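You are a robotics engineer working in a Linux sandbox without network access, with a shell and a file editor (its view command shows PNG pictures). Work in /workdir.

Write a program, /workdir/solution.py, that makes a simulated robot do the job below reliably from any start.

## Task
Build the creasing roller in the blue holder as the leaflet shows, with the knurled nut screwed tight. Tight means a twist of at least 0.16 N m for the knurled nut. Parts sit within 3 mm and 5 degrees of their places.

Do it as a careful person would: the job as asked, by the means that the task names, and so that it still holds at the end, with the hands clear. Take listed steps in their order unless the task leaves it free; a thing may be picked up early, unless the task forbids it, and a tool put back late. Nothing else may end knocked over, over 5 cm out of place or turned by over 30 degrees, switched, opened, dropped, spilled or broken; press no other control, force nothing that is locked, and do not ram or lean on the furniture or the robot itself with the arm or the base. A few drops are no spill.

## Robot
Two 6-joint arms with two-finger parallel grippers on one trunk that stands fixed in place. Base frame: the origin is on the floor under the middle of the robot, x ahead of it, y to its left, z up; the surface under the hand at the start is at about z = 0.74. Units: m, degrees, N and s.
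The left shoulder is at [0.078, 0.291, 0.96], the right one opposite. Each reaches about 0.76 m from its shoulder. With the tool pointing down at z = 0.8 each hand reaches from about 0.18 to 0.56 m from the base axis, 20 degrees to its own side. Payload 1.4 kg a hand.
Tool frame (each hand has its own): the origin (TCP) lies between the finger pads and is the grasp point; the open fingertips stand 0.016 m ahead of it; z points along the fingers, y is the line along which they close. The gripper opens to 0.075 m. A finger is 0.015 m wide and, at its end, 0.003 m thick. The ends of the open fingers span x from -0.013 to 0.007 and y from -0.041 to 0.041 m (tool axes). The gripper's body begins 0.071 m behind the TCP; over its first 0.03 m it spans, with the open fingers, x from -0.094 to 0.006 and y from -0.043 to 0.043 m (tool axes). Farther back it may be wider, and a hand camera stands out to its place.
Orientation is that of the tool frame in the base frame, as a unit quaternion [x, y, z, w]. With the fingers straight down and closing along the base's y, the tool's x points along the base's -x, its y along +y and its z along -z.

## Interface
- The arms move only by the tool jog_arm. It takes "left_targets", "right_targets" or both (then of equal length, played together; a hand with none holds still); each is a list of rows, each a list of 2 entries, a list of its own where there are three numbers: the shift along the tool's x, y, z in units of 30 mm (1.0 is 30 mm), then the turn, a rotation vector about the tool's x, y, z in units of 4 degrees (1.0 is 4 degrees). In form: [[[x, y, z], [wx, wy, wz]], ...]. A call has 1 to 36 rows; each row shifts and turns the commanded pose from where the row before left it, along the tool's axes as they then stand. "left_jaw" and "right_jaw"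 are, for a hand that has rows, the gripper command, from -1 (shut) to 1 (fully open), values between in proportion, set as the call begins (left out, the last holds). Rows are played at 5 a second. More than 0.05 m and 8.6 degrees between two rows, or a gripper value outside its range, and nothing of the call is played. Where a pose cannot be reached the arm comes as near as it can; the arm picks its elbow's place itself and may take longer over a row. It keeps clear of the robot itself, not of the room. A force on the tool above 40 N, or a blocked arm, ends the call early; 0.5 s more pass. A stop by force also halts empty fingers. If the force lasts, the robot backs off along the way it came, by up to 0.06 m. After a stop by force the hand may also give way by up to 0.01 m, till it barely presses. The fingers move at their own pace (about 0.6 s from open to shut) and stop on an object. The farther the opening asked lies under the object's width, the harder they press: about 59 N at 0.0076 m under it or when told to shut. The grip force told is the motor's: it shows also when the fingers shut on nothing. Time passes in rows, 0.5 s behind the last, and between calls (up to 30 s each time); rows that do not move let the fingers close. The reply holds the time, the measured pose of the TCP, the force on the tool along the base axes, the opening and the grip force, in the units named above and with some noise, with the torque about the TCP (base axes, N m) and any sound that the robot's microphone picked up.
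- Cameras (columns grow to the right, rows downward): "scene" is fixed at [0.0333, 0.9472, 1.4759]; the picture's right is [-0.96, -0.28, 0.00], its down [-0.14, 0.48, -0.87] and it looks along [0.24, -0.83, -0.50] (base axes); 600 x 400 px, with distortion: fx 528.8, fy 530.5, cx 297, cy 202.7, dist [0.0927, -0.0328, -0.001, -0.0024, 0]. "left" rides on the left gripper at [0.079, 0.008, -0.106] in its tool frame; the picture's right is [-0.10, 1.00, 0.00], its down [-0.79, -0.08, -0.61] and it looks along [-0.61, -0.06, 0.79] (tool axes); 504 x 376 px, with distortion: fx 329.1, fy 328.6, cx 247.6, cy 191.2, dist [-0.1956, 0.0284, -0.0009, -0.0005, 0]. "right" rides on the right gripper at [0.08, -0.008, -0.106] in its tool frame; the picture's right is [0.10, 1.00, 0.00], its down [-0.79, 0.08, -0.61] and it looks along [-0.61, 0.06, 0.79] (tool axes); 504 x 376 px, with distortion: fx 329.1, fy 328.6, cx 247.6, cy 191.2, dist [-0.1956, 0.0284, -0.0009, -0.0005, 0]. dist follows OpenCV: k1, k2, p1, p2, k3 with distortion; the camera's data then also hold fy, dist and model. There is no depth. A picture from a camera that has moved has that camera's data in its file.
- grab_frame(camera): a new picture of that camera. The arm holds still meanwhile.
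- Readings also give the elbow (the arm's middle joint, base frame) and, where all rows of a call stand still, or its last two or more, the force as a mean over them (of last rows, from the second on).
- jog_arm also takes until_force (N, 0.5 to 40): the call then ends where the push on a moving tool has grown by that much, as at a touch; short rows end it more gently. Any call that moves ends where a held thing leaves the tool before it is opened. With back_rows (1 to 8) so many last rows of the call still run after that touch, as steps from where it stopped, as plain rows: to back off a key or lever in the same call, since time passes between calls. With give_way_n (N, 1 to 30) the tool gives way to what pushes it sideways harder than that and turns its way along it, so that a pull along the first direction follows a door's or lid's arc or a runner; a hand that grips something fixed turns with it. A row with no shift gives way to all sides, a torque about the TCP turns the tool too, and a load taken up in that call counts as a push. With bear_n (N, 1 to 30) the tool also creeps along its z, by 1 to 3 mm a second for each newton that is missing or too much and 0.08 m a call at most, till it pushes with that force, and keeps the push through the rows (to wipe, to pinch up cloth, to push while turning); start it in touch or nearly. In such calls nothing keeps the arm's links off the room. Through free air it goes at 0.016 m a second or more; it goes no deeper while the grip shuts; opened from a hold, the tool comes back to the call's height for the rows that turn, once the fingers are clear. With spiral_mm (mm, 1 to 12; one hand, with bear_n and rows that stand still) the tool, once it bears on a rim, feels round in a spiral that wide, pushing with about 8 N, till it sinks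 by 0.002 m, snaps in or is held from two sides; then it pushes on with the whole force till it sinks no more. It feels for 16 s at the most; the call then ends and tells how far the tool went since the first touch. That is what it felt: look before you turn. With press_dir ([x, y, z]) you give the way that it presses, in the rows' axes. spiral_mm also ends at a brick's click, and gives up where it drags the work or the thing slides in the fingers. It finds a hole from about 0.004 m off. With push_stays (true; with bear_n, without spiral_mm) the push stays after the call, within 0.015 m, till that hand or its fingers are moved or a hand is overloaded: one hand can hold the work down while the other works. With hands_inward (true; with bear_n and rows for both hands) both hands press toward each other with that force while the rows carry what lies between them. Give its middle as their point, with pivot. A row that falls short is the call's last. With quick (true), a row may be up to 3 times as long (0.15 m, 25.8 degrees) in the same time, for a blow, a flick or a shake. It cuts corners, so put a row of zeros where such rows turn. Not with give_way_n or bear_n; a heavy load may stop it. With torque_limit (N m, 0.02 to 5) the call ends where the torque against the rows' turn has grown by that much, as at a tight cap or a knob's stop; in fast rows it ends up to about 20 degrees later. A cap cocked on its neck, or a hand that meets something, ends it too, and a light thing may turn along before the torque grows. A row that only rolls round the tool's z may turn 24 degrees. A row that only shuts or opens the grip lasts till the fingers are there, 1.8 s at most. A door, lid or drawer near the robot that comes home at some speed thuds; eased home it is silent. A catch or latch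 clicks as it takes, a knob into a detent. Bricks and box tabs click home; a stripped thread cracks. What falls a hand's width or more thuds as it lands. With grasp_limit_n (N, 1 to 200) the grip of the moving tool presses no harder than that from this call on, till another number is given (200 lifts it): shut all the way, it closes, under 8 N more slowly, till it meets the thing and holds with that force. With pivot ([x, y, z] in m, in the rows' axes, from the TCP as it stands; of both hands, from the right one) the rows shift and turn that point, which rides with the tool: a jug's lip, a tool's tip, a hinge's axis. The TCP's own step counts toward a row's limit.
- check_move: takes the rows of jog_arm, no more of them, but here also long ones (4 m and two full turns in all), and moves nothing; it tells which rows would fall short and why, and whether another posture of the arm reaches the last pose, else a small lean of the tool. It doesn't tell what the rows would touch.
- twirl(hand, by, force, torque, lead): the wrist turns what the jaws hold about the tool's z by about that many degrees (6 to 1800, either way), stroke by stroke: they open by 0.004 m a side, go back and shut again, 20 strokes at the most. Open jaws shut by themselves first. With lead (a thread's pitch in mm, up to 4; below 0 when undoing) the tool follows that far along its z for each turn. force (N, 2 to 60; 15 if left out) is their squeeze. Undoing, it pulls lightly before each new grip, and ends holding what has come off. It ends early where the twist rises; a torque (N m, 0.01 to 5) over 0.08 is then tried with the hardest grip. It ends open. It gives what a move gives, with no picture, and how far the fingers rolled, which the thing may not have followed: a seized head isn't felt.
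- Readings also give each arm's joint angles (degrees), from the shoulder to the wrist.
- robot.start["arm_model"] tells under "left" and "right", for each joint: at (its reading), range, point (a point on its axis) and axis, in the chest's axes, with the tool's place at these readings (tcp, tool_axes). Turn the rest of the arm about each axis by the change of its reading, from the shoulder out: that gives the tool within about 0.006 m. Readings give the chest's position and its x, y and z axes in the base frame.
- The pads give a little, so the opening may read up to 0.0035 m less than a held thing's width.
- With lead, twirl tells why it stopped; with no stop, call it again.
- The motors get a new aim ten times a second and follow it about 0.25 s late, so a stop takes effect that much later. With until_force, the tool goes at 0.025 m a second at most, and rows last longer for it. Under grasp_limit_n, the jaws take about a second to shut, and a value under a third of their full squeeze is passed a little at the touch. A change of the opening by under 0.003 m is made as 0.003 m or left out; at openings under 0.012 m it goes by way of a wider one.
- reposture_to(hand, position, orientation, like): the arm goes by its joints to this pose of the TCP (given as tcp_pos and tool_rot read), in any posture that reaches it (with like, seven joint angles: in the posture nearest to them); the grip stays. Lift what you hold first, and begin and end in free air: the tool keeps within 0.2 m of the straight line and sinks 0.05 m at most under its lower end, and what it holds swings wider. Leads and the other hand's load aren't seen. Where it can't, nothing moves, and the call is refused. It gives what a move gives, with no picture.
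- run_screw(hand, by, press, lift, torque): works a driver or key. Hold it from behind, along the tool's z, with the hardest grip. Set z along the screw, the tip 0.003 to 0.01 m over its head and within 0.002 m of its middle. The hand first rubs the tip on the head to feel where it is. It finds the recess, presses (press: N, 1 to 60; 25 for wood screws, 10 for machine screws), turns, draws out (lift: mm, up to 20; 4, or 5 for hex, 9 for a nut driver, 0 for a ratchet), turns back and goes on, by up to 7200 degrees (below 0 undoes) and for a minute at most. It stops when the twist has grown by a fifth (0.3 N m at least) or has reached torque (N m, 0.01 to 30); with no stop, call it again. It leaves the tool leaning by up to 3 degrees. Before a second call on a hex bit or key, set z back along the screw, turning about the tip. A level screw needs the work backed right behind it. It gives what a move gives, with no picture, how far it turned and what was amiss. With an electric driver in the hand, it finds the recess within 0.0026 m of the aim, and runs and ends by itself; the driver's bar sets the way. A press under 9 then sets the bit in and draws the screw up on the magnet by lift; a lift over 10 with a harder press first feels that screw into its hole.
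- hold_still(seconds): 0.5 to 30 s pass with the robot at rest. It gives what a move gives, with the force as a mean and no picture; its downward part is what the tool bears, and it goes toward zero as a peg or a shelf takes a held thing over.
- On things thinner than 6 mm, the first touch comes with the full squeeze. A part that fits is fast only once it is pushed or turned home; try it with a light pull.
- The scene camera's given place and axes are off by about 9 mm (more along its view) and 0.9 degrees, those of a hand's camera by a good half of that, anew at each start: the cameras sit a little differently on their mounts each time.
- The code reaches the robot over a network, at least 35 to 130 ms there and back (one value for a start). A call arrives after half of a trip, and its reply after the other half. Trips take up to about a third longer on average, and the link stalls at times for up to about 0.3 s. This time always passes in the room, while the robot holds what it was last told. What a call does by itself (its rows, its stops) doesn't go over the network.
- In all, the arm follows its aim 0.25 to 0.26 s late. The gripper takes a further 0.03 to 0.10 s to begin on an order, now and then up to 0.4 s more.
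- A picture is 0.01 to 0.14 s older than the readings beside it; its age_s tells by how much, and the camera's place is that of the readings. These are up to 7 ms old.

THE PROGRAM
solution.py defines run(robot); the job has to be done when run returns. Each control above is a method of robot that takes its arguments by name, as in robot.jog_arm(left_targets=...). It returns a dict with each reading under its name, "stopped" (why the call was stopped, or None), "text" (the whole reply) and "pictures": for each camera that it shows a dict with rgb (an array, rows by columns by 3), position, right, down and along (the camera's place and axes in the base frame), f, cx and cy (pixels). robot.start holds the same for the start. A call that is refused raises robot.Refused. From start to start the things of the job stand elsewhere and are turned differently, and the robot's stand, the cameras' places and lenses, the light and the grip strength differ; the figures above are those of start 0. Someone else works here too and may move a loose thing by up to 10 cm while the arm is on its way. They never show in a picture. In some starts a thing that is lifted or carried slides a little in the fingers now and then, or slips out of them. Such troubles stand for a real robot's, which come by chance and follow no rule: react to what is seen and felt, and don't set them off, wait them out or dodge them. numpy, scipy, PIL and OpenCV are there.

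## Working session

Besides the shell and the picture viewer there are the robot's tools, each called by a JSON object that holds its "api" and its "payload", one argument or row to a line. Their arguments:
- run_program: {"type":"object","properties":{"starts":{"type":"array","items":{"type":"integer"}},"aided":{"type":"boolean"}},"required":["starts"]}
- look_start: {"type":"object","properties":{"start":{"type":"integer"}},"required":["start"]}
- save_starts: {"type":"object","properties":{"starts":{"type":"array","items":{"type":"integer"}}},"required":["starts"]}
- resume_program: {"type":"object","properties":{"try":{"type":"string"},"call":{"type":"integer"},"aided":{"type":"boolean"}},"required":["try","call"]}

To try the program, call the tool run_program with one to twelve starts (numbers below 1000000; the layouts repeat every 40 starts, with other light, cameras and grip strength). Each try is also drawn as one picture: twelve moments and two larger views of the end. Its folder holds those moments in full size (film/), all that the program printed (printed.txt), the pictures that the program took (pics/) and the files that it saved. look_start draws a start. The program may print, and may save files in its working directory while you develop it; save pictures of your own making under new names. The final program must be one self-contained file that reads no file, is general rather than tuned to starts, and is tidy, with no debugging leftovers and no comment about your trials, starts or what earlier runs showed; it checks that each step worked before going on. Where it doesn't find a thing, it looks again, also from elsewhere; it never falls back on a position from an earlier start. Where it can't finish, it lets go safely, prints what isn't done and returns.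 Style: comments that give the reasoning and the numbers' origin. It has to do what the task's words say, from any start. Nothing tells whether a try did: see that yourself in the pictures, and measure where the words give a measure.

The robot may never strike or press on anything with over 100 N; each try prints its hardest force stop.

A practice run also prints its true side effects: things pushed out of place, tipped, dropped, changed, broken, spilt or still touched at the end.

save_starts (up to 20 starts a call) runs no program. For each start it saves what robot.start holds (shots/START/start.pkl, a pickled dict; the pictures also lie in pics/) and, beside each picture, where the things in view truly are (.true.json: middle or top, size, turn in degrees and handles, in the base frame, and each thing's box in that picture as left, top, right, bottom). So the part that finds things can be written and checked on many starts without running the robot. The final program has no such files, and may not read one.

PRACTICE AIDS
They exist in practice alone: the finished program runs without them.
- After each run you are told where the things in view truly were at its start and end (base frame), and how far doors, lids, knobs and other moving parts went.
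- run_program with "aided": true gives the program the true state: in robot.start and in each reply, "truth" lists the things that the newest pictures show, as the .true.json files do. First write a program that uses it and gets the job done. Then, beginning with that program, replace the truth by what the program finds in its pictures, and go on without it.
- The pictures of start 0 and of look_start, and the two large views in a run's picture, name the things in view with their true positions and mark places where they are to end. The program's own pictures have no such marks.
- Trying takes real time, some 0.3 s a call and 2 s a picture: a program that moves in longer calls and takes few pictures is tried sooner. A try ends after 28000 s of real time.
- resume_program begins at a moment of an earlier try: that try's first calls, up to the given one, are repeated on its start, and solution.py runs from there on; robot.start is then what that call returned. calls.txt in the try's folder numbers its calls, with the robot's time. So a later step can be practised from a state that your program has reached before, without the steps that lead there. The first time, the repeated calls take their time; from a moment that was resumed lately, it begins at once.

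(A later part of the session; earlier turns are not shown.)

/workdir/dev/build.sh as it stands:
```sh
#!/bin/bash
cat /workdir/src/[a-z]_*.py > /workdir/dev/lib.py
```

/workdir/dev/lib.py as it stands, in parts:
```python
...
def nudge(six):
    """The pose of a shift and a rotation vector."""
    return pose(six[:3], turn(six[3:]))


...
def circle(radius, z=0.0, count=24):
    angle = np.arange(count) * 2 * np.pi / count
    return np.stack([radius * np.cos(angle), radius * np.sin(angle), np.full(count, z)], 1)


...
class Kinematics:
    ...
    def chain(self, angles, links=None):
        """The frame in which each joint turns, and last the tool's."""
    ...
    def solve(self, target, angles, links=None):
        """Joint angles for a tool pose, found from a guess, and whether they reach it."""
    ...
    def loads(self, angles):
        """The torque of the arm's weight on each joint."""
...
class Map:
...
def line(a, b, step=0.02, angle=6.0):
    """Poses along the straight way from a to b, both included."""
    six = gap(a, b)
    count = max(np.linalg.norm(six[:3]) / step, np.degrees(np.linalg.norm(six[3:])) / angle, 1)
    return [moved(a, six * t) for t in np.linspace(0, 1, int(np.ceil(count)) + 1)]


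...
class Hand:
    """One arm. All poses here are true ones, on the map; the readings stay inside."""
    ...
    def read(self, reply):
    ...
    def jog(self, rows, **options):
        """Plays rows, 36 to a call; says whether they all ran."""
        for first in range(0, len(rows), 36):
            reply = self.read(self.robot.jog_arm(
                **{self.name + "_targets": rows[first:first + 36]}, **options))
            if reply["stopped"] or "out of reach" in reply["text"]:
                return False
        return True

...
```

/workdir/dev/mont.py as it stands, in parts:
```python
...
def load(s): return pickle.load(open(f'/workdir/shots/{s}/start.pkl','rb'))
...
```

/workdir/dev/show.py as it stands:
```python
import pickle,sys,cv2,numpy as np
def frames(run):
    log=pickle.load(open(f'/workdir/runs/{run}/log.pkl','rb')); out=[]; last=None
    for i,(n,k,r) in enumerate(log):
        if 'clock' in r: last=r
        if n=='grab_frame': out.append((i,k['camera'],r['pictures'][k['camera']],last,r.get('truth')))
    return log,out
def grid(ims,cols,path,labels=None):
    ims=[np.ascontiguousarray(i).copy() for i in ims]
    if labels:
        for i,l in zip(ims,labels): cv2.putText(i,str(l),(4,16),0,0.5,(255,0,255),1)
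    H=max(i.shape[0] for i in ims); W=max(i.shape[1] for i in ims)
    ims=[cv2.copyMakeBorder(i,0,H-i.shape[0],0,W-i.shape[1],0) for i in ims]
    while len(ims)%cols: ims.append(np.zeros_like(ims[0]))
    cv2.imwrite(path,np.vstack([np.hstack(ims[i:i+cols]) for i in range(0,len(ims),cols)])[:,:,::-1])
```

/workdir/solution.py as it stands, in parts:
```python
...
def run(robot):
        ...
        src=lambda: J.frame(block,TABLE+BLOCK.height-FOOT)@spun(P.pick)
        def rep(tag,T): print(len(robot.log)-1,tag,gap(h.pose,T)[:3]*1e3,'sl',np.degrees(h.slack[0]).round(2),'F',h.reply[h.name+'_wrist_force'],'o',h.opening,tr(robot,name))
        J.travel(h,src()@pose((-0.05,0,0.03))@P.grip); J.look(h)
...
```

```bash
cd /workdir; sed -n 35,62p runs/010_start8/calls.txt | cut -c1-200; cat dev/sheet.py; cat dev/tap.py; ls runs/010_start8/pics | head -40; cat runs/009_start8/printed.txt | cut -c1-220
```

```text
35 86.6 s jog_arm
36 87.5 s jog_arm
37 87.6 s grab_frame
38 88.8 s jog_arm
39 89.7 s jog_arm
40 90.6 s jog_arm
41 91.6 s jog_arm
42 91.7 s grab_frame
43 94.9 s jog_arm
44 97.0 s jog_arm
45 97.1 s grab_frame
46 98.7 s jog_arm
47 98.8 s grab_frame
48 100.3 s jog_arm
49 100.4 s grab_frame
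50 101.7 s jog_arm
51 102.5 s jog_arm
52 103.4 s jog_arm
53 104.2 s jog_arm
54 105.5 s jog_arm
55 107.1 s jog_arm
56 109.4 s jog_arm
57 110.4 s jog_arm
58 111.7 s jog_arm
59 111.8 s grab_frame
60 117.9 s jog_arm
61 122.2 s jog_arm
62 123.1 s jog_arm
from show import *
run=sys.argv[1]; a=int(sys.argv[2]); b=int(sys.argv[3]) if len(sys.argv)>3 else 10**9
log,fr=frames(run); F=[f for f in fr if a<=f[0]<=b][:12]
grid([f[2]['rgb'] for f in F],min(4,len(F)),'/workdir/v/a.png',labels=[f[0] for f in F])
import pickle, sys, os, traceback
import numpy as np
np.set_printoptions(precision=2,suppress=True,linewidth=170)
class Tap:
    """Logs all calls so that a run can be replayed offline."""
    def __init__(s,robot): s._r=robot; s.start=robot.start; s.Refused=robot.Refused; s.log=[('start',{},robot.start)]; s.truth=robot.start.get('truth')
    def __getattr__(s,n):
        f=getattr(s._r,n)
        def call(**k):
            r=f(**k); s.log.append((n,k,r))
            if r.get('truth'): s.truth=r['truth']
            return r
        return call
    def save(s): pickle.dump(s.log,open('log.pkl','wb'))
class End(BaseException): pass
class Replay:
    class Refused(Exception): pass
    def __init__(s,run,upto=10**9): s.all=pickle.load(open(f'/workdir/runs/{run}/log.pkl','rb')); s.start=s.all[0][2]; s.log=s.all[:1]; s.upto=min(upto,len(s.all)-1); s.truth=s.start.get('truth')
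    def __getattr__(s,n):
        def call(**k):
            i=len(s.log)
            if i>s.upto or s.all[i][0]!=n: raise End(i,n)
            s.log.append(s.all[i]); r=s.all[i][2]
            if r.get('truth'): s.truth=r['truth']
            return r
        return call
    def save(s): pass
000_left.json
000_left.png
000_right.json
000_right.png
000_scene.json
000_scene.png
003_left.json
003_left.png
006_left.json
006_left.png
008_left.json
008_left.png
011_left.json
011_left.png
014_left.json
014_left.png
016_left.json
016_left.png
018_left.json
018_left.png
023_right.json
023_right.png
025_right.json
025_right.png
027_right.json
027_right.png
030_right.json
030_right.png
033_right.json
033_right.png
035_right.json
035_right.png
038_right.json
038_right.png
042_left.json
042_left.png
047_left.json
047_left.png
052_left.json
052_left.png
1.0988037768402856 left -30.0 -30.0
34 back [ 2.87 -1.35 -1.79 -0.13  0.07 -0.11] slack [ 0.01 -0.    0.    0.   -0.    0.  ] F [3.3, -1.5, 1.2] o 0.075 None [([0.343, 0.122, 0.824], -107.0, 0)]
39 at [ 0.26  0.34  0.62  0.03 -0.05  0.08] slack [ 0.01 -0.    0.    0.   -0.    0.  ] F [0.9, 0.2, 0.0] o 0.04 None [([0.343, 0.122, 0.824], -107.0, 0)]
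40 looked [ 0.55  0.19  0.76 -0.02 -0.05  0.12] slack [ 0.    0.    0.01  0.    0.   -0.  ] F [0.9, 0.2, 0.0] o 0.04 None [([0.343, 0.122, 0.824], -107.0, 0)]
41 at [ 0.48  0.11  0.71 -0.02 -0.04  0.12] slack [ 0.    0.    0.01  0.    0.   -0.  ] F [0.1, 0.0, -0.6] o 0.04 None [([0.343, 0.122, 0.824], -107.0, 0)]
43 closed [ 0.22 -0.5   0.71 -0.27  0.13 -0.21] slack [ 0.01  0.01  0.01  0.    0.   -0.  ] F [1.8, -1.4, 0.1] o 0.0111 None [([0.342, 0.122, 0.824], -107.0, 0)]
45 lifted [ 2.68 -1.4   5.09 -0.42 -0.68  0.23] slack [ 0.03  0.03 -0.02 -0.02  0.02 -0.06] F [-2.2, 1.8, -2.4] o 0.0111 None [([0.339, 0.124, 0.864], -107.0, 1)]
47 over [ 1.11 -0.12 -2.89  0.13  0.13  0.26] slack [ 0.03  0.    0.   -0.   -0.01 -0.01] F [-4.6, 4.1, -3.2] o 0.0111 None [([0.386, -0.05, 0.876], -90.0, 0)]
53 hover [-0.5   0.2   0.19  0.16 -0.01 -0.1 ] slack [ 0.    0.   -0.01 -0.01  0.   -0.01] F [2.9, -2.9, -0.6] o 0.0111 None [([0.387, -0.05, 0.863], -90.0, 0)]
60 hover [ 0.35  0.49 -0.19  0.12  0.02 -0.11] slack [-0.   -0.01 -0.01 -0.01  0.01 -0.01] F [2.0, -1.5, -1.7] o 0.0111 None [([0.387, -0.05, 0.855], -90.0, 0)]
64 hover [-0.35  0.3  -0.89 -0.02  0.1  -0.05] slack [-0.   -0.01 -0.01 -0.01  0.01 -0.01] F [0.5, 0.2, -1.2] o 0.0111 None [([0.388, -0.05, 0.855], -90.0, 0)]
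66 down [-0.79 -0.36 -2.24  0.    0.11 -0.26] slack [-0.06 -0.01 -0.    0.    0.03  0.01] F [-2.0, 1.9, -0.4] o 0.0111 None [([0.387, -0.05, 0.849], -90.0, 0)]
68 down [-0.34 -0.5   2.3  -0.01 -0.07 -0.08] slack [-0.05  0.01 -0.   -0.01  0.03  0.01] F [-3.3, 4.6, -2.1] o 0.0111 None [([0.387, -0.05, 0.839], -90.0, 0)]
70 down [ 0.55  0.57 -0.72  0.25  0.15  0.17] slack [-0.01  0.    0.    0.    0.01 -0.  ] F [2.9, -4.2, -0.9] o 0.0111 None [([0.387, -0.05, 0.835], -90.0, 0)]
72 down [-0.36  0.51 -0.02  0.05 -0.01  0.08] slack [-0.04 -0.    0.    0.01  0.03 -0.01] F [0.5, 0.9, 0.1] o 0.0111 None [([0.387, -0.05, 0.828], -90.0, 0)]
74 down [ 0.01  0.75 -3.84  0.06  0.03  0.16] slack [-0.01 -0.01 -0.    0.    0.02 -0.01] F [1.2, -1.6, 1.8] o 0.0111 None [([0.387, -0.05, 0.828], -90.0, 0)]
76 open [-1.76  2.28 -3.35  0.41  0.37  0.07] slack [-0.05  0.01 -0.   -0.01  0.03 -0.01] F [1.6, -1.5, 0.7] o 0.04 None [([0.387, -0.05, 0.828], -90.0, 0)]
78 away [ 43.02 -26.11 -31.5    0.13  -0.37  -0.11] slack [-0.03 -0.02 -0.    0.01  0.01 -0.  ] F [-1.2, 1.1, -0.8] o 0.04 None [([0.387, -0.05, 0.828], -90.0, 0)]
```

```bash
cd /workdir; cat src/b_vision.py
```

```text
# ----------------------------------------------------------------------------------------
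# Pictures.
# ----------------------------------------------------------------------------------------
class Camera:
    """A lens (OpenCV's model) and the pose from which it looks."""

    def __init__(self, picture):
        self.focal = np.array([picture["f"], picture["fy"]])
        self.centre = np.array([picture["cx"], picture["cy"]])
        self.dist = np.array(picture["dist"], float)
        self.pose = self.place(picture)

    @staticmethod
    def place(picture):
        return pose(picture["position"], squared([picture[k] for k in ("right", "down", "along")]))

    def distort(self, flat):
        k1, k2, p1, p2, k3 = self.dist
        x, y = flat[..., 0], flat[..., 1]
        r2 = x * x + y * y
        k = 1 + r2 * (k1 + r2 * (k2 + r2 * k3))
        return np.stack([x * k + 2 * p1 * x * y + p2 * (r2 + 2 * x * x),
                         y * k + 2 * p2 * x * y + p1 * (r2 + 2 * y * y)], -1)

    def project(self, points):
        """Pixels of points. What is far outside the view stays outside the picture."""
        local = (points - self.pose[:3, 3]) @ self.pose[:3, :3]
        flat = local[..., :2] / np.maximum(local[..., 2:], 1e-3)
        flat /= np.maximum(np.linalg.norm(flat, axis=-1, keepdims=True) / 1.5, 1)
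        return self.distort(flat) * self.focal + self.centre

    def slope(self, points):
        """Pixels per metre for a shift of each point along the base's axes (n x 2 x 3)."""
        pixels = self.project(points[:, None] + 1e-6 * np.eye(4, 3))
        return (pixels[:, :3] - pixels[:, 3:]).transpose(0, 2, 1) / 1e-6

    def ray(self, pixels):
        seen = (np.asarray(pixels, float) - self.centre) / self.focal
        flat = seen.copy()
        for _ in range(15):
            flat += seen - self.distort(flat)
        return np.concatenate([flat, np.ones_like(flat[..., :1])], -1) @ self.pose[:3, :3].T

    def at_height(self, pixels, z):
        ray = self.ray(pixels)
        return self.pose[:3, 3] + ray * (z - self.pose[2, 3]) / ray[..., 2:]


def sample(image, pixels):
    """The image's values at pixels, by linear interpolation."""
    at = [pixels[..., 1], pixels[..., 0]]
    if image.ndim == 2:
        return ndimage.map_coordinates(image, at, order=1, mode="nearest")
    return np.stack([sample(image[..., c], pixels) for c in range(image.shape[2])], -1)


# Each tint is a test on (green, blue, light) as Photo.tones has them. The mat's green is 0.2.
TINTS = {
    "mat": lambda g, b, l: (g > 0.13) & (g < 0.32) & (abs(b) < 0.35),
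    "gold": lambda g, b, l: (g > 0.2) & (b < -0.7),
    "red": lambda g, b, l: (g < -0.18) & (b < -0.5),
    "black": lambda g, b, l: (abs(g) < 0.08) & (abs(b + 0.05) < 0.22) & (l < -0.3),
    "pale": lambda g, b, l: (abs(g) < 0.08) & (abs(b + 0.08) < 0.22) & (l >= -0.3),
    "blue": lambda g, b, l: (abs(g) < 0.11) & (b > 0.14),
    "wood": lambda g, b, l: (abs(g - 0.03) < 0.11) & (b < -0.33),
}


def has_tint(tones, tint):
    return TINTS[tint](tones[..., 0], tones[..., 1], tones[..., 2])


class Photo:
    """One picture of a hand camera, with the searches that are run on it."""

    def __init__(self, picture):
        self.camera = Camera(picture)
        rgb = picture["rgb"].astype(np.float32)
        # Edges are read in linear light, where blur doesn't push them toward the dark side.
        self.linear = cv2.GaussianBlur((rgb / 255) ** 2.2, (0, 0), 0.6)
        # Ratios of colours do not change with shade; taken against the mat's own, they
        # do not change with the light or the camera's cast either.
        red, green, blue = np.log(cv2.GaussianBlur(rgb, (0, 0), 0.6) + 6).transpose(2, 0, 1)
        self.tones = np.dstack([green - (red + blue) / 2, blue - red,
                                np.max([red, green, blue], 0)])
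        mat = has_tint(self.tones, "mat")
        if mat.any():
            self.tones[..., 1:] -= np.median(self.tones[mat], 0)[1:]
        self.free = np.ones(mat.shape, np.uint8)
        self.free[:3] = self.free[-3:] = self.free[:, :3] = self.free[:, -3:] = 0

    def hide(self, points, margin=7):
        """Leaves the hull of these points out of all searches."""
        hull = cv2.convexHull(self.camera.project(points).round().astype(np.int32))
        cv2.fillPoly(self.free, [hull], 0)
        cv2.polylines(self.free, [hull], True, 0, margin)

    def shows(self, points):
        return sample(self.free, self.camera.project(points)) > 0

    def plan(self, z, low, high, cell=0.001):
        """The picture laid onto the level z: points, their tones, and which are in view."""
        xs, ys = (np.arange(a, b, cell) for a, b in zip(low, high))
        points = np.stack(np.broadcast_arrays(xs[:, None], ys[None], z), -1)
        u, v = self.camera.project(points).astype(np.float32).transpose(2, 0, 1)
        return (points, cv2.remap(self.tones, u, v, cv2.INTER_LINEAR),
                cv2.remap(self.free, u, v, cv2.INTER_NEAREST) > 0)

    def edges(self, pixels, normals, reach, rising=False):
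        """Offset (px) and strength of the edge nearest to each pixel, along its normal."""
        steps = np.arange(-reach - 1, reach + 1.01, 0.5)
        profile = sample(self.linear, pixels[:, None] + steps[:, None] * normals[:, None])
        profile *= 116 / (profile.mean((1, 2), keepdims=True) + 1e-3) ** 0.55   # in grey levels
        change, steps = profile[:, 2:] - profile[:, :-2], steps[1:-1]
        strength = (np.maximum(change.sum(2) / np.sqrt(3), 0) if rising
                    else np.linalg.norm(change, axis=2))
        best = np.argmax((strength * np.exp(-0.5 * (steps / (reach + 0.5)) ** 2))[:, 1:-1], 1) + 1
        rows = np.arange(len(best))
        for _ in range(2):
            uphill = np.sign(strength[rows, best + 1] - strength[rows, best - 1]).astype(int)
            uphill *= strength[rows, best + uphill] > strength[rows, best]
            best = np.clip(best + uphill, 1, len(steps) - 2)
        a, b, c = (strength[rows, best + k] for k in (-1, 0, 1))
        return steps[best] + 0.25 * np.clip((a - c) / np.minimum(a - 2 * b + c, -1e-6), -1, 1), b

    def fit(self, outline, values, spread, reaches, rising=False):
        """Fits an outline to the picture's edges.

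        outline(values) gives points and the directions in which the edge runs at them,
        counterclockwise round the shape. Returns the values, the share of points that lie
        on an edge, and for each point the edge's pixel, its normal and whether it counts.
        """
        start = values = np.array(values, float)
        prior = np.diag(1 / np.square(spread))
        for reach in reaches:
            points, along = outline(values)
            pixels = self.camera.project(points)
            normals = unit((self.camera.project(points + 1e-5 * along) - pixels)[:, ::-1] * (-1, 1))
            offsets, strength = self.edges(pixels, normals, reach, rising)
            usable = (sample(self.free, pixels) > 0) & (strength > 1.5)
            slope = np.stack([((self.camera.project(outline(values + step)[0]) - pixels) * normals)
                              .sum(1) / 1e-6 for step in 1e-6 * np.eye(len(values))], 1)
            trust = usable * np.minimum(strength / (np.median(strength) + 1e-6), 1) / 0.3 ** 2
            weights = trust
            for _ in range(6):
                change = np.linalg.solve(slope.T * weights @ slope + prior,
                                         slope.T * weights @ offsets + prior @ (start - values))
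                misfit = offsets - slope @ change
                weights = trust / (1 + (misfit / (0.25 * reach)) ** 2)
            values = values + change
        good = usable & (abs(misfit) < 0.7)
        return Fit(values, good.mean(), pixels + offsets[:, None] * normals, normals, good)

    def fit_circle(self, frame, radius, reaches, rising=False):
        """A circle in a frame's x-y plane. The values are its middle's x, y and its radius."""
        rim = circle(1.0, count=40)
        along = np.cross(UP, rim) @ frame[:3, :3].T
        return self.fit(lambda v: (apply(frame, v[2] * rim + (v[0], v[1], 0)), along),
                        [0, 0, radius], [0.005, 0.005, 0.003], reaches, rising)


Fit = namedtuple("Fit", "values support pixels normals good")
# What one picture says of one thing: its kind, the pixel of its top's middle, its yaw, and
# measurements that each put a point of it on a line through a pixel, within sigma pixels.
Sighting = namedtuple("Sighting", "kind middle yaw points pixels normals sigma")
WORKPLACE = ((0.14, -0.50), (0.76, 0.50))
BORE_LEVEL = TABLE + 0.017      # about the top of most rings


def pale_kind(photo, pixel, bore):
    """Tells the long spacer, the collar and the nut apart by the size of rim and bore."""
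    eye, middle = photo.camera.pose[:3, 3], photo.camera.at_height(pixel, BORE_LEVEL)
    # The rim is read where no wall of the ring shows beyond it: on its far half.
    spokes = circle(1.0, count=32)
    spokes = spokes[spokes @ (middle - eye) > 0]
    radii = np.arange(0.010, 0.020, 0.0001)
    profile = sample(photo.linear, photo.camera.project(middle + radii[:, None, None] * spokes))
    change = np.median(np.linalg.norm(np.gradient(profile, axis=0), axis=2), 1)
    rim = radii[np.argmax(ndimage.gaussian_filter1d(change, 3))]
    # Their ratio is good to 3 % from any distance, the size itself to 4 %.
    misfits = []
    for kind in (LONG_SPACER, COLLAR, NUT):
        scale = (eye[2] - TABLE - kind.height) / (eye[2] - BORE_LEVEL)
        misfits.append((np.hypot(np.log(rim / bore * kind.bore / kind.radius) / 0.03,
                                 np.log(bore * scale / kind.bore) / 0.04), kind))
    (best, kind), (second, _) = sorted(misfits)[:2]
    return kind if best < min(3.5, second - 1.5) else None


def find_rings(photo):
    """Rings that lie flat: a dark bore in a face of one tint."""
    points, tones, seen = photo.plan(BORE_LEVEL, *WORKPLACE)
    light = cv2.GaussianBlur(tones[..., 2], (0, 0), 1.2)
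    around = np.zeros((21, 21), np.uint8)
    spokes = circle(9.5, count=12)[:, :2].round().astype(int)   # mm: on every ring's face
    around[tuple((spokes + 10).T)] = 1
    score = ((cv2.erode(light, around) - cv2.GaussianBlur(light, (0, 0), 1.6))
             * cv2.erode(seen.astype(np.uint8), around, borderValue=0))
    found = []
    for cell in np.argwhere((score > 0.15) & (score == cv2.dilate(score, np.ones((15, 15))))):
        face = tones[tuple((cell + spokes).T)]
        tint = next((t for t in ("gold", "red", "black", "pale")
                     if has_tint(np.median(face, 0), t)), None)
        if tint is None or face[:, 0].std() > 0.07:
            continue
        guess = points[tuple(cell)]
        # The spindle's flange looks like a ring too, but it has no mat round it.
        beyond = sample(photo.tones, photo.camera.project(guess + circle(0.029)))
        if has_tint(beyond, "mat").mean() < 0.25:
            continue
        bore = photo.fit_circle(pose(guess), 0.0058, (3, 2, 1.5), rising=True)
        if bore.support < 0.8 or not 0.0035 < bore.values[2] < 0.0078:
            continue
        pixel = photo.camera.project(guess + (*bore.values[:2], 0))
        kind = ({"gold": CREASING_WHEEL, "red": SHORT_SPACER, "black": FEED_WHEEL}.get(tint)
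                or pale_kind(photo, pixel, bore.values[2]))
        if kind:
            found.append(Sighting(kind, pixel, 0.0, np.array([(TABLE + kind.height) * UP] * 2),
                                  np.array([pixel] * 2), np.eye(2), np.full(2, 0.13)))
    return found


def square(half, z, count):
    """Points along a square's sides, clear of its corners, and the sides' directions."""
    side = np.stack([np.full(count, half), np.linspace(-0.75, 0.75, count) * half,
                     np.full(count, z)], 1)
    quarters = [turn(k * np.pi / 2 * UP) for k in range(4)]
    return (np.vstack([side @ q.T for q in quarters]),
            np.repeat([q[:, 1] for q in quarters], count, 0))


def placed(place):
    return pose((place[0], place[1], 0), turn(place[2] * UP))


def box_outline(kind):
    z = TABLE + kind.height
    parts = [square(kind.half, z, 12)] + [square(SOCKET, z, 6)] * (kind is HOLDER)
    return [np.vstack(both) for both in zip(*parts)]


def trace_box(photo, kind, place, known):
    """Fits the square top of the holder or the block, from a place that is nearly right."""
    model, along = box_outline(kind)

    # The fourth value lets the outline grow: the camera's height may be off.
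    def outline(v):
        return apply(placed(v), model * (1 + v[3], 1 + v[3], 1)), along @ turn(v[2] * UP).T

    fit = photo.fit(outline, (*place, 0), (0.005, 0.005, 0.1, 0.003 if known else 0.03),
                    (5, 2.5, 1.5))
    good, shown = fit.good, photo.shows(outline(fit.values)[0])
    sides = good[:48].reshape(4, 12).sum(1) >= 5
    if not (sides[::2].any() and sides[1::2].any()) or good.sum() < 0.7 * shown.sum():
        return None
    frame, z = placed(fit.values), TABLE + kind.height
    face = apply(frame, square(kind.half - 0.005, z, 6)[0])
    face = sample(photo.tones, photo.camera.project(face[photo.shows(face)]))
    if len(face) < 6 or has_tint(face, kind.tint).mean() < 0.7:
        return None
    if not known:
        # Without a place to go by, it must show nearly whole, with its socket or the spindle.
        middle = sample(photo.tones, photo.camera.project(apply(frame, circle(0.004, z))))
        odd = np.linalg.norm(middle - np.median(face, 0), axis=1).mean()
        if shown.mean() < 0.75 or sides.sum() < 3 or odd < 0.25 or abs(fit.values[3]) > 0.08:
            return None
    return Sighting(kind, photo.camera.project(apply(frame, z * UP)), fit.values[2], model[good],
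                    fit.pixels[good], fit.normals[good], np.full(good.sum(), 0.45))


def find_box(photo, kind):
    """Searches patches of the right tint for a square with edges all round and an odd middle."""
    z, size = TABLE + kind.height, round(1000 * kind.half)
    points, tones, seen = photo.plan(z, *WORKPLACE, cell=0.002)
    tinted = (has_tint(tones, kind.tint) & seen).astype(np.float32)
    # The top fills its own square, and little of its tint lies well outside that.
    fill = cv2.blur(tinted, (size, size)) - 1.5 * cv2.blur(tinted, (3 * size, 3 * size))
    peaks = np.argwhere((fill > 0.3) & (fill == cv2.dilate(fill, np.ones((size, size)))))
    for peak in sorted(map(tuple, peaks), key=lambda cell: -fill[cell])[:4]:
        spots, tones, seen = photo.plan(z, points[peak][:2] - 0.09, points[peak][:2] + 0.09)
        tinted = has_tint(tones, kind.tint) & seen
        if not tinted.any():
            continue
        rims = np.sqrt(sum(np.square(g).sum(2) for g in np.gradient(tones, axis=(0, 1))))
        rims = cv2.GaussianBlur(np.minimum(rims / 0.06, 1) * seen, (0, 0), 1.2)
        odd = np.minimum(np.linalg.norm(tones - np.median(tones[tinted], 0), axis=2) / 0.4, 1)
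        middles = np.mgrid[56:126:2, 56:126:2].reshape(2, -1).T
        best = (0, None)
        for yaw in np.radians(np.arange(-45, 45, 4)):
            score = 0
            for image, comb, weight in ((rims, box_outline(kind)[0], 1.0),
                                        (tinted, square(kind.half - 0.004, 0, 6)[0], 1.0),
                                        (odd * seen, circle(0.004, count=8), 0.5)):
                cells = middles[:, None] + (1000 * comb @ turn(yaw * UP).T)[:, :2].round().astype(int)
                score = score + weight * image[cells[..., 0], cells[..., 1]].mean(1)
            best = max(best, (score.max(), (*spots[tuple(middles[np.argmax(score)])][:2], yaw)))
        sighting = trace_box(photo, kind, best[1], known=False)
        if sighting:
            return sighting
    return None


def find_fingertip(photo, expected):
    """The pixel of a fingertip's near corner, where it stands out against the mat."""
    u, v = expected.round().astype(int)
    tones = cv2.GaussianBlur(photo.tones[v - 32:v + 50, u - 32:u + 32], (0, 0), 0.8)
    labels = ndimage.label((tones[..., 0] < 0.12) & (tones[..., 2] < -0.15))[0]
    rising = labels[-1][labels[-1] > 0]
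    if not rising.size:
        return None
    rows, columns = np.nonzero(labels == np.bincount(rising).argmax())
    top = rows.min()
    tip = np.array([columns[rows <= top + 2].mean() + u - 32, top + v - 32])
    beside = sample(photo.tones, tip + [(0, -6), (-9, 0), (9, 0), (-12, 5), (12, 5)])
    if top < 3 or (rows == top + 5).sum() > 13 or not has_tint(beside, "mat").all():
        return None
    for _ in range(2):
        tip[1] -= photo.edges(tip + [(-1, 0), (0, 0), (1, 0)],
                              np.tile([0.0, -1], (3, 1)), 3, True)[0].mean()
        out = np.repeat([(-1.0, 0), (1.0, 0)], 2, 0)
        flanks = photo.edges(tip + [(-4, 3), (-4, 4), (4, 3), (4, 4)], out, 3, True)[0]
        tip[0] += flanks @ out[:, 0] / 4
    return tip
```

```bash
cd /workdir; cat src/c_map.py
```

```text
# ----------------------------------------------------------------------------------------
# The map: where things lie and what the arms' errors are, fitted together to all pictures.
# ----------------------------------------------------------------------------------------
class Mark:
    """A thing at one place. When it is moved, it gets a new mark."""

    def __init__(self, kind, index):
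        self.kind, self.slot = kind, slice(index, index + 3)
        self.seen = 0
        self.gone = False


# slack is the part of the joints' errors that is new in each picture.
View = namedtuple("View", "name angles loads play slack camera sightings")


class Map:
    SLACK = np.radians(0.03)    # what the arm's model leaves unexplained, per joint
    FINGERTIPS = np.array([(0.006, side * (WIDE / 2 + 0.0015), 0.016) for side in (-1, 1)])

    def __init__(self, start):
        self.arms = arms = {name: Kinematics(start, name) for name in ("left", "right")}
        self.slots = {name: slice(i * Kinematics.COUNT, (i + 1) * Kinematics.COUNT)
                      for i, name in enumerate(arms)}
        self.spread = np.tile(Kinematics.SPREAD, len(arms))
        self.prior = np.tile(Kinematics.USUAL, len(arms))
        self.values = self.prior.copy()
        self.views, self.marks = [], []
        self.tips = {name: ([], []) for name in arms}
        self.lens = {name: Camera(start["pictures"][name]) for name in arms}

    def errors(self, name):
        return self.values[self.slots[name]]

    def place(self, mark):
        return self.values[mark.slot]

    def seat(self, name):
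        """The camera's true pose in the tool frame."""
        return self.arms[name].seat @ nudge(self.errors(name)[Kinematics.SEAT])

    def aim(self, view):
        """Sets the view's camera to its true pose; returns how the errors move it."""
        view.camera.pose, slope = self.arms[view.name].camera(self.errors(view.name), view)
        return slope

    def misfit(self, view):
        """The view's misfits (px), and their slopes by the values and by its slack."""
        motion, pairs = self.aim(view), view.sightings
        counts = [len(s.points) for _, s in pairs]
        points = np.vstack([apply(placed(self.place(m)), s.points) for m, s in pairs])
        pixels = np.vstack([s.pixels for _, s in pairs])
        normals = np.vstack([s.normals for _, s in pairs])
        misfit = ((pixels - view.camera.project(points)) * normals).sum(1)
        by_point = np.einsum("ni,nij->nj", normals, view.camera.slope(points))
        by_arm = np.hstack([-by_point,
                            np.cross(by_point, points - view.camera.pose[:3, 3])]) @ motion
        slope = np.zeros((len(misfit), len(self.values)))
        slope[:, self.slots[view.name]] = by_arm
        for (mark, _), end, count in zip(pairs, np.cumsum(counts), counts):
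            rows = slice(end - count, end)
            spoke = points[rows, :2] - self.place(mark)[:2]
            x, y = by_point[rows, :2].T
            slope[rows, mark.slot] = np.stack([x, y, y * spoke[:, 0] - x * spoke[:, 1]], 1)
        return misfit, slope, by_arm[:, 5:36:6]

    def note_fingertips(self, name, photo):
        self.lens[name].pose = self.arms[name].seat
        for found, pixel in zip(self.tips[name], self.lens[name].project(self.FINGERTIPS)):
            tip = find_fingertip(photo, pixel)
            if tip is not None:
                found.append(tip)

    def tip_misfit(self, name):
        """The open fingertips in the picture tie the camera to the hand that carries it."""
        camera, points = self.lens[name], self.FINGERTIPS
        camera.pose = self.seat(name)
        misfit = np.array([np.median(found, 0) for found in self.tips[name]]) - camera.project(points)
        by_point = camera.slope(points)
        by_turn = np.cross(by_point, (points - camera.pose[:3, 3])[:, None])
        slope = np.zeros((4, len(self.values)))
        slope[:, self.slots[name]][:, Kinematics.SEAT] = np.concatenate(
            [-by_point @ camera.pose[:3, :3], by_turn @ camera.pose[:3, :3]], 2).reshape(4, 6)
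        return misfit.ravel(), slope

    def refine(self, tolerance):
        """One Gauss-Newton step, with each view's slack eliminated.

        Misfits of more than about three times the tolerance (px) count for little.
        """
        normal = np.diag(self.spread ** -2)
        pull = (self.prior - self.values) / self.spread ** 2
        for name, tips in self.tips.items():
            if all(tips):
                misfit, slope = self.tip_misfit(name)
                normal += slope.T @ slope / 0.3 ** 2
                pull += slope.T @ misfit / 0.3 ** 2
        follow = []
        for view in filter(lambda v: v.sightings, self.views):
            misfit, slope, by_slack = self.misfit(view)
            sigma = np.concatenate([s.sigma for _, s in view.sightings])
            weights = 1 / sigma ** 2 / (1 + (misfit / 3) ** 2 / (sigma ** 2 + tolerance ** 2)) ** 2
            own = np.linalg.inv(by_slack.T * weights @ by_slack + np.eye(6) / self.SLACK ** 2)
            shared = by_slack.T * weights @ slope
            own_pull = by_slack.T * weights @ misfit - view.slack / self.SLACK ** 2
            normal += slope.T * weights @ slope - shared.T @ own @ shared
            pull += slope.T * weights @ misfit - shared.T @ own @ own_pull
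            follow.append((view, own @ own_pull, own @ shared))
        step = np.linalg.solve(normal, pull)
        self.values += step
        for view, alone, shared in follow:
            view.slack[:] += alone - shared @ step

    def pair(self, view, sighting, reach):
        """Books a sighting on the nearest mark of its kind within reach, or on a new one."""
        place = view.camera.at_height(sighting.middle, TABLE + sighting.kind.height)[:2]
        near = [(np.linalg.norm(self.place(m)[:2] - place), m) for m in self.marks
                if m.kind is sighting.kind and not m.gone]
        distance, mark = min(near, key=lambda both: both[0], default=(np.inf, None))
        if distance >= reach:
            mark = Mark(sighting.kind, len(self.values))
            self.marks.append(mark)
            self.values = np.append(self.values, (*place, sighting.yaw))
            self.prior = np.append(self.prior, (*place, sighting.yaw))
            self.spread = np.append(self.spread, (0.1, 0.1, 1.0))
            # Two things cannot overlap, so whatever was marked here has been moved.
            for other in self.marks[:-1]:
                if other.kind is not HOLDER and np.linalg.norm(self.place(other)[:2] - place) < 0.024:
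                    other.gone = True
        # A square looks the same every quarter turn.
        quarters = round((sighting.yaw - self.place(mark)[2]) / (np.pi / 2))
        view.sightings.append(
            (mark, sighting._replace(points=apply(spun(90 * quarters), sighting.points))))
        mark.seen += 1

    def note_bare(self, view, photo):
        """Marks at which the picture shows bare mat are gone."""
        for mark in self.marks:
            spots = np.append(self.place(mark)[:2], TABLE + mark.kind.height) + circle(0.009)
            if (mark.kind is not HOLDER and all(mark is not m for m, _ in view.sightings)
                    and photo.shows(spots).all()
                    and has_tint(sample(photo.tones, photo.camera.project(spots)), "mat").mean() > 0.6):
                mark.gone = True

    def calibrate(self, shots, search):
        """The first fit, from (photo, view) pairs taken while the errors were unknown."""
        # The same thing may show centimetres apart at first, so only its kind tells which it
        # is; the two creasing wheels have to wait for the second round.
        self.views = [view for _, view in shots]
        for reach, tolerances in ((np.inf, (30, 30, 10, 3, 3, 1, 1)), (0.012, (3, 3, 1, 1)),
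                                  (0.003, (1, 0, 0))):
            count = len(self.arms) * Kinematics.COUNT
            self.values, self.prior, self.spread = (
                numbers[:count] for numbers in (self.values, self.prior, self.spread))
            self.marks = []
            for photo, view in shots:
                view.sightings.clear()
                self.aim(view)
                for sighting in search(photo):
                    if reach < 1 or sighting.kind is not CREASING_WHEEL:
                        self.pair(view, sighting, reach)
                if reach < 0.01:
                    self.note_bare(view, photo)
            for tolerance in tolerances:
                self.refine(tolerance)
        for view in self.views:
            self.aim(view)

    def add(self, view, photo, sightings):
        """Takes in a later picture. What won't fit its mark has been moved a little."""
        self.views.append(view)
        for sighting in sightings:
            self.pair(view, sighting, 0.015)
        for tolerance in (2, 0.5, 0):
            self.refine(tolerance)
        if sightings:
            ends = np.cumsum([len(s.points) for s in sightings])
            misfits = np.split(self.misfit(view)[0], ends[:-1])
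            for pair, sighting, misfit in zip(list(view.sightings), sightings, misfits):
                if np.sqrt(np.mean(misfit ** 2)) > 1.0:
                    view.sightings[:] = [other for other in view.sightings if other is not pair]
                    if sighting.kind is not HOLDER:
                        self.pair(view, sighting, 0)
        self.aim(view)
        self.note_bare(view, photo)
```

```bash
cd /workdir; python3 dev/sheet.py 010_start8 36 60; cat dev/show.py
```

```text
import pickle,sys,cv2,numpy as np
def frames(run):
    log=pickle.load(open(f'/workdir/runs/{run}/log.pkl','rb')); out=[]; last=None
    for i,(n,k,r) in enumerate(log):
        if 'clock' in r: last=r
        if n=='grab_frame': out.append((i,k['camera'],r['pictures'][k['camera']],last,r.get('truth')))
    return log,out
def grid(ims,cols,path,labels=None):
    ims=[np.ascontiguousarray(i).copy() for i in ims]
    if labels:
        for i,l in zip(ims,labels): cv2.putText(i,str(l),(4,16),0,0.5,(255,0,255),1)
    H=max(i.shape[0] for i in ims); W=max(i.shape[1] for i in ims)
    ims=[cv2.copyMakeBorder(i,0,H-i.shape[0],0,W-i.shape[1],0) for i in ims]
    while len(ims)%cols: ims.append(np.zeros_like(ims[0]))
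    cv2.imwrite(path,np.vstack([np.hstack(ims[i:i+cols]) for i in range(0,len(ims),cols)])[:,:,::-1])
```

View /workdir/v/a.png

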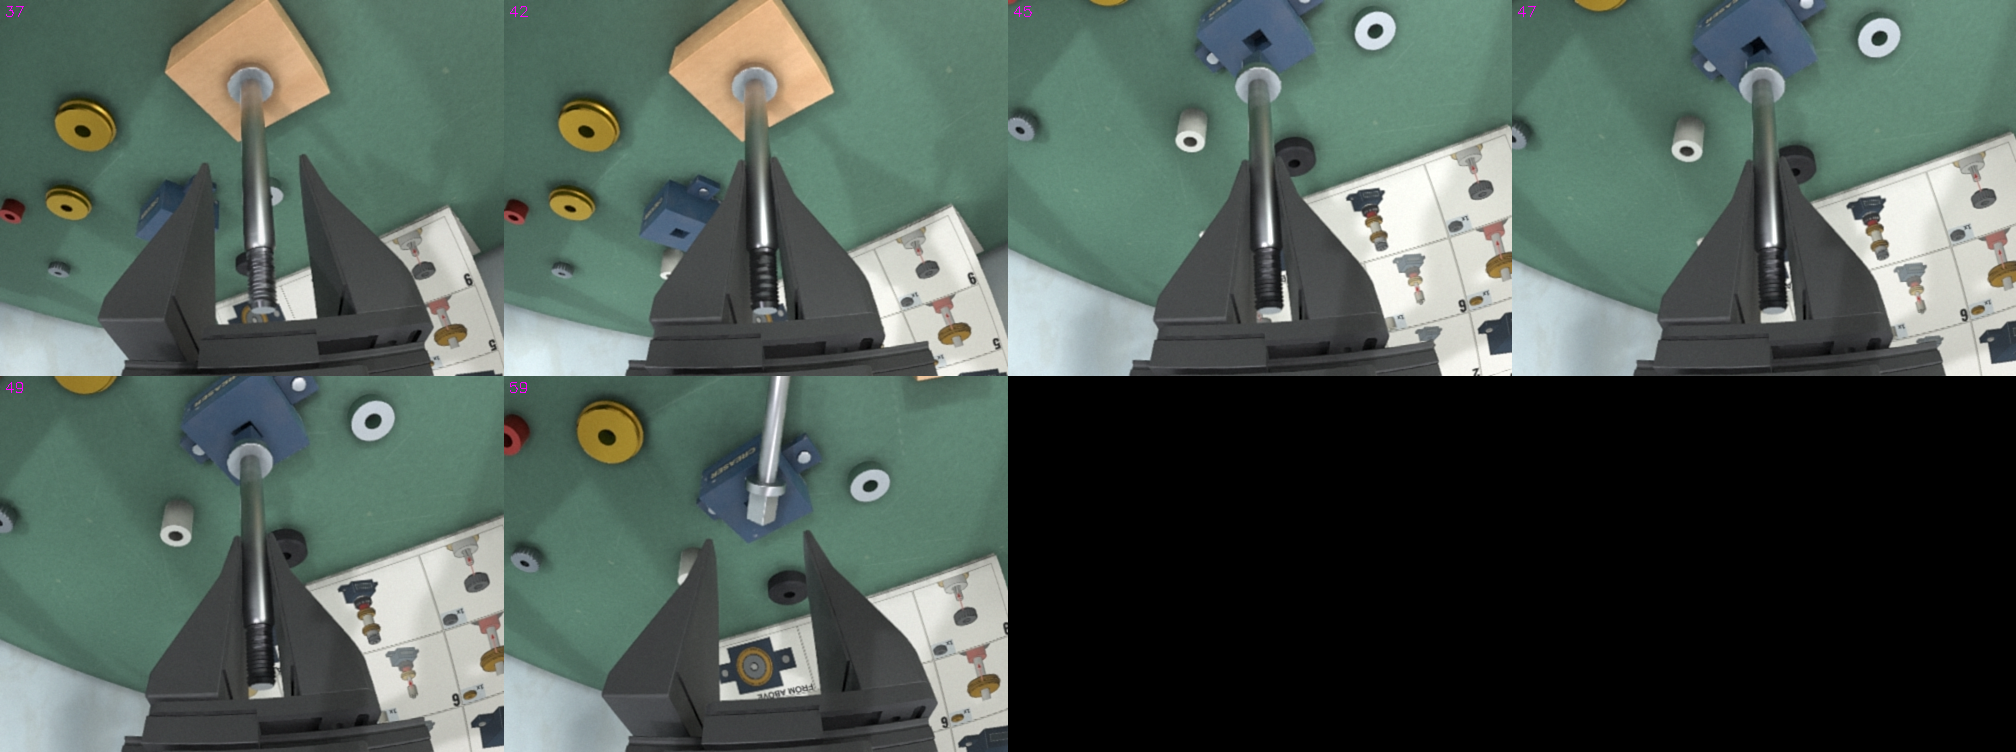

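```bash
cd /workdir/dev; cat > t_fric.py <<'EOF'
import sys,pickle; from lib import *
import matplotlib; matplotlib.use('Agg'); import matplotlib.pyplot as plt
np.set_printoptions(precision=2,suppress=True,linewidth=170)
log=pickle.load(open(f'/workdir/runs/{sys.argv[1]}/log.pkl','rb')); start=log[0][2]
ch=Map(start)
class R: pass
r=R(); r.start=start
fig,ax=plt.subplots(4,6,figsize=(22,13)); out={}
for n,name in enumerate(('left','right')):
    h=Hand(r,name,ch); cmd=h.arm.chain(h.angles)[6]; D=[]
    for i,(f,k,rep) in enumerate(log[1:],1):
        if f!='jog_arm' or name+'_targets' not in k: continue
        if rep['stopped']: break
        q0=h.angles
        for s,w in k[name+'_targets']: cmd=cmd@nudge(np.r_[np.array(s)*0.03,np.radians(w)*4])
        h.read(rep); qc=h.arm.solve(cmd,h.angles)[0]
        fr=h.arm.chain(h.angles); axes,arms=fr[:6,:3,2],fr[6,:3,3]-fr[:6,:3,3]
        Jm=np.hstack([np.cross(axes,arms),axes]); tau=Jm@np.r_[rep[name+'_wrist_force'],rep[name+'_ft_torque']]
        D.append(np.r_[i,np.degrees(qc-h.angles),tau,np.degrees(h.angles-q0),h.arm.loads(h.angles)])
    D=np.array(D); out[name]=D
    for j in range(6):
        ax[2*n,j].scatter(D[:,7+j],D[:,1+j],c=D[:,19+j],s=12); ax[2*n,j].set_title(f'{name} j{j+1} e vs tau')
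        ax[2*n+1,j].scatter(np.arcsinh(D[:,13+j]/0.05),D[:,1+j],c=D[:,19+j],s=12); ax[2*n+1,j].set_title('e vs asinh(dq/0.05)')
plt.tight_layout(); plt.savefig('/workdir/v/a.png',dpi=80); pickle.dump(out,open('/tmp/fric.pkl','wb'))
EOF
./build.sh; python3 t_fric.py 010_start8
```

```text
Traceback (most recent call last):
  File "/workdir/dev/t_fric.py", line 2, in <module>
    import matplotlib; matplotlib.use('Agg'); import matplotlib.pyplot as plt
    ^^^^^^^^^^^^^^^^^
ModuleNotFoundError: No module named 'matplotlib'
```

View /workdir/v/a.png

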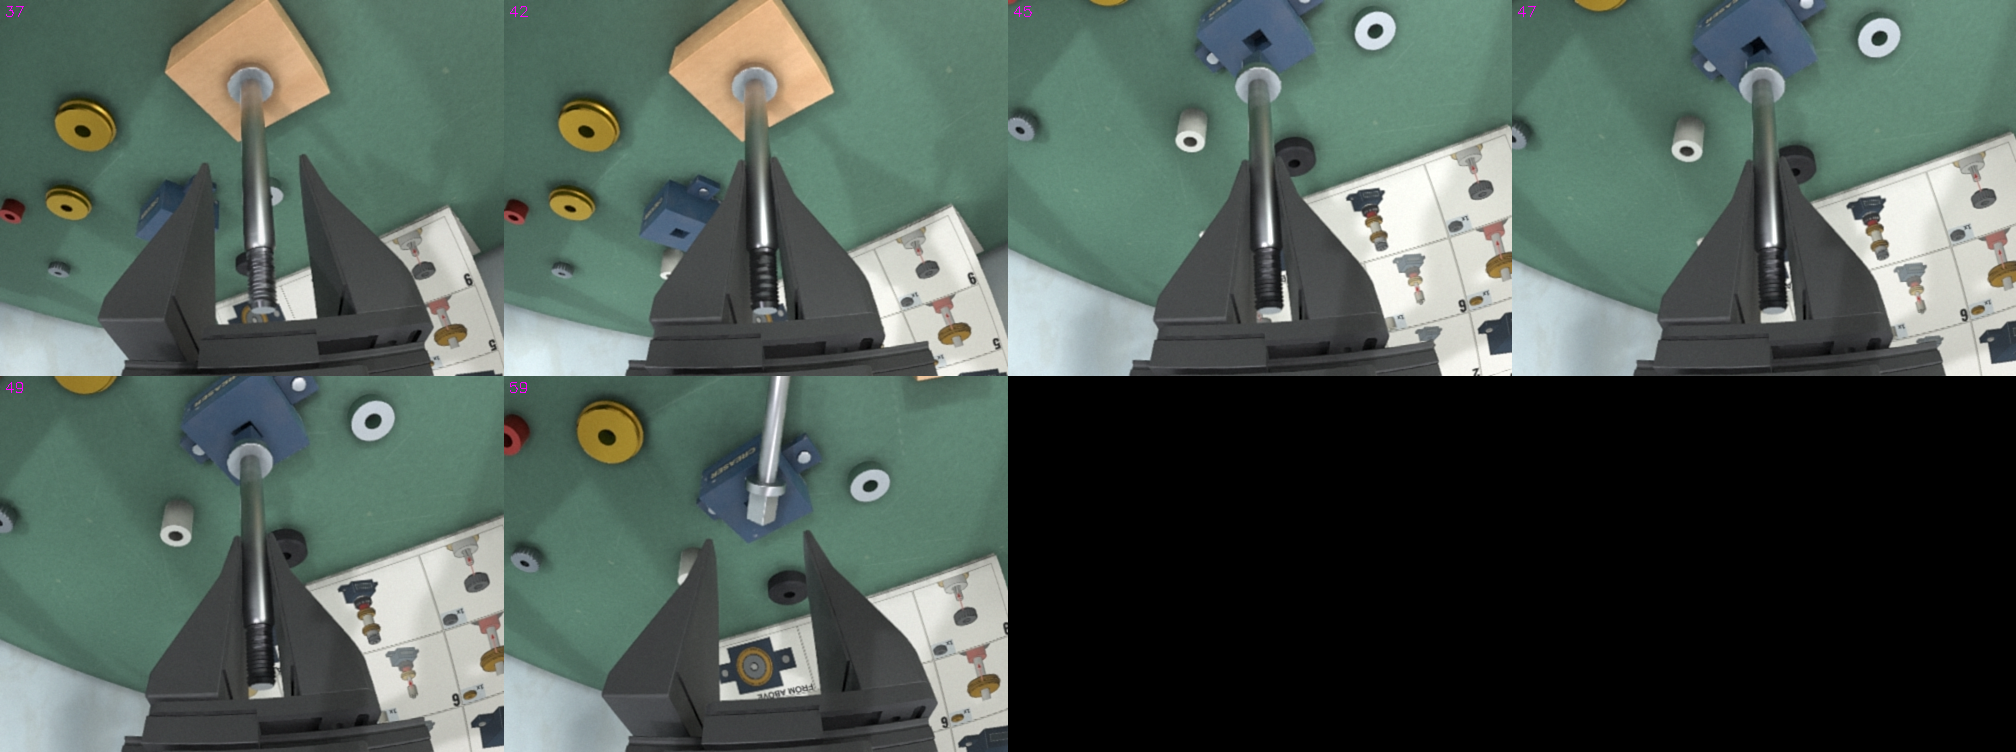

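```bash
cd /workdir/dev; cat > plot.py <<'EOF'
import cv2,numpy as np
def panel(x,y,title='',c=None,W=320,H=240,line=False):
    im=np.full((H,W,3),255,np.uint8); x=np.asarray(x,float); ys=np.atleast_2d(np.asarray(y,float))
    x0,x1,y0,y1=x.min(),x.max()+1e-9,ys.min(),ys.max()+1e-9
    U=lambda v:(8+(W-16)*(v-x0)/(x1-x0)); V=lambda v:(H-16-(H-34)*(v-y0)/(y1-y0))
    if x0<0<x1: cv2.line(im,(int(U(0)),0),(int(U(0)),H),(200,200,200))
    if y0<0<y1: cv2.line(im,(0,int(V(0))),(W,int(V(0))),(200,200,200))
    for n,y in enumerate(ys):
        base=[(200,0,0),(0,140,0),(0,0,220),(160,0,160),(0,140,160),(0,0,0)][n%6]
        if line: cv2.polylines(im,[np.c_[U(x),V(y)].astype(np.int32)],False,base)
        for i in range(len(x)):
            t=0 if c is None else (c[i]-np.min(c))/(np.ptp(c)+1e-9)
            cv2.circle(im,(int(U(x[i])),int(V(y[i]))),2,base if c is None else (int(255*(1-t)),0,int(255*t)),-1)
    cv2.putText(im,f'{title} y[{y0:.3g},{y1:.3g}]',(3,12),0,0.42,(0,0,0)); cv2.putText(im,f'x[{x0:.3g},{x1:.3g}]',(3,H-3),0,0.42,(0,0,0)); cv2.rectangle(im,(0,0),(W-1,H-1),(0,0,0))
    return im
def sheet(ps,cols,path='/workdir/v/a.png'):
    ps=list(ps)
    while len(ps)%cols: ps.append(np.zeros_like(ps[0]))
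    cv2.imwrite(path,np.vstack([np.hstack(ps[i:i+cols]) for i in range(0,len(ps),cols)]))
EOF
python3 - <<'EOF'
s=open('t_fric.py').read()
s=s.replace("import matplotlib; matplotlib.use('Agg'); import matplotlib.pyplot as plt","from plot import *").replace("fig,ax=plt.subplots(4,6,figsize=(22,13)); out={}","out={}; P=[]")
s=s[:s.index("    for j in range(6):")]+"""    P+=[panel(D[:,7+j],D[:,1+j],f'{name} j{j+1} e vs tau',D[:,19+j]) for j in range(6)]+[panel(np.arcsinh(D[:,13+j]/0.05),D[:,1+j],'e vs dq',D[:,19+j]) for j in range(6)]
sheet(P,6); pickle.dump(out,open('/tmp/fric.pkl','wb'))
"""
open('t_fric.py','w').write(s)
EOF
python3 t_fric.py 010_start8
```

```text
(no output)
```

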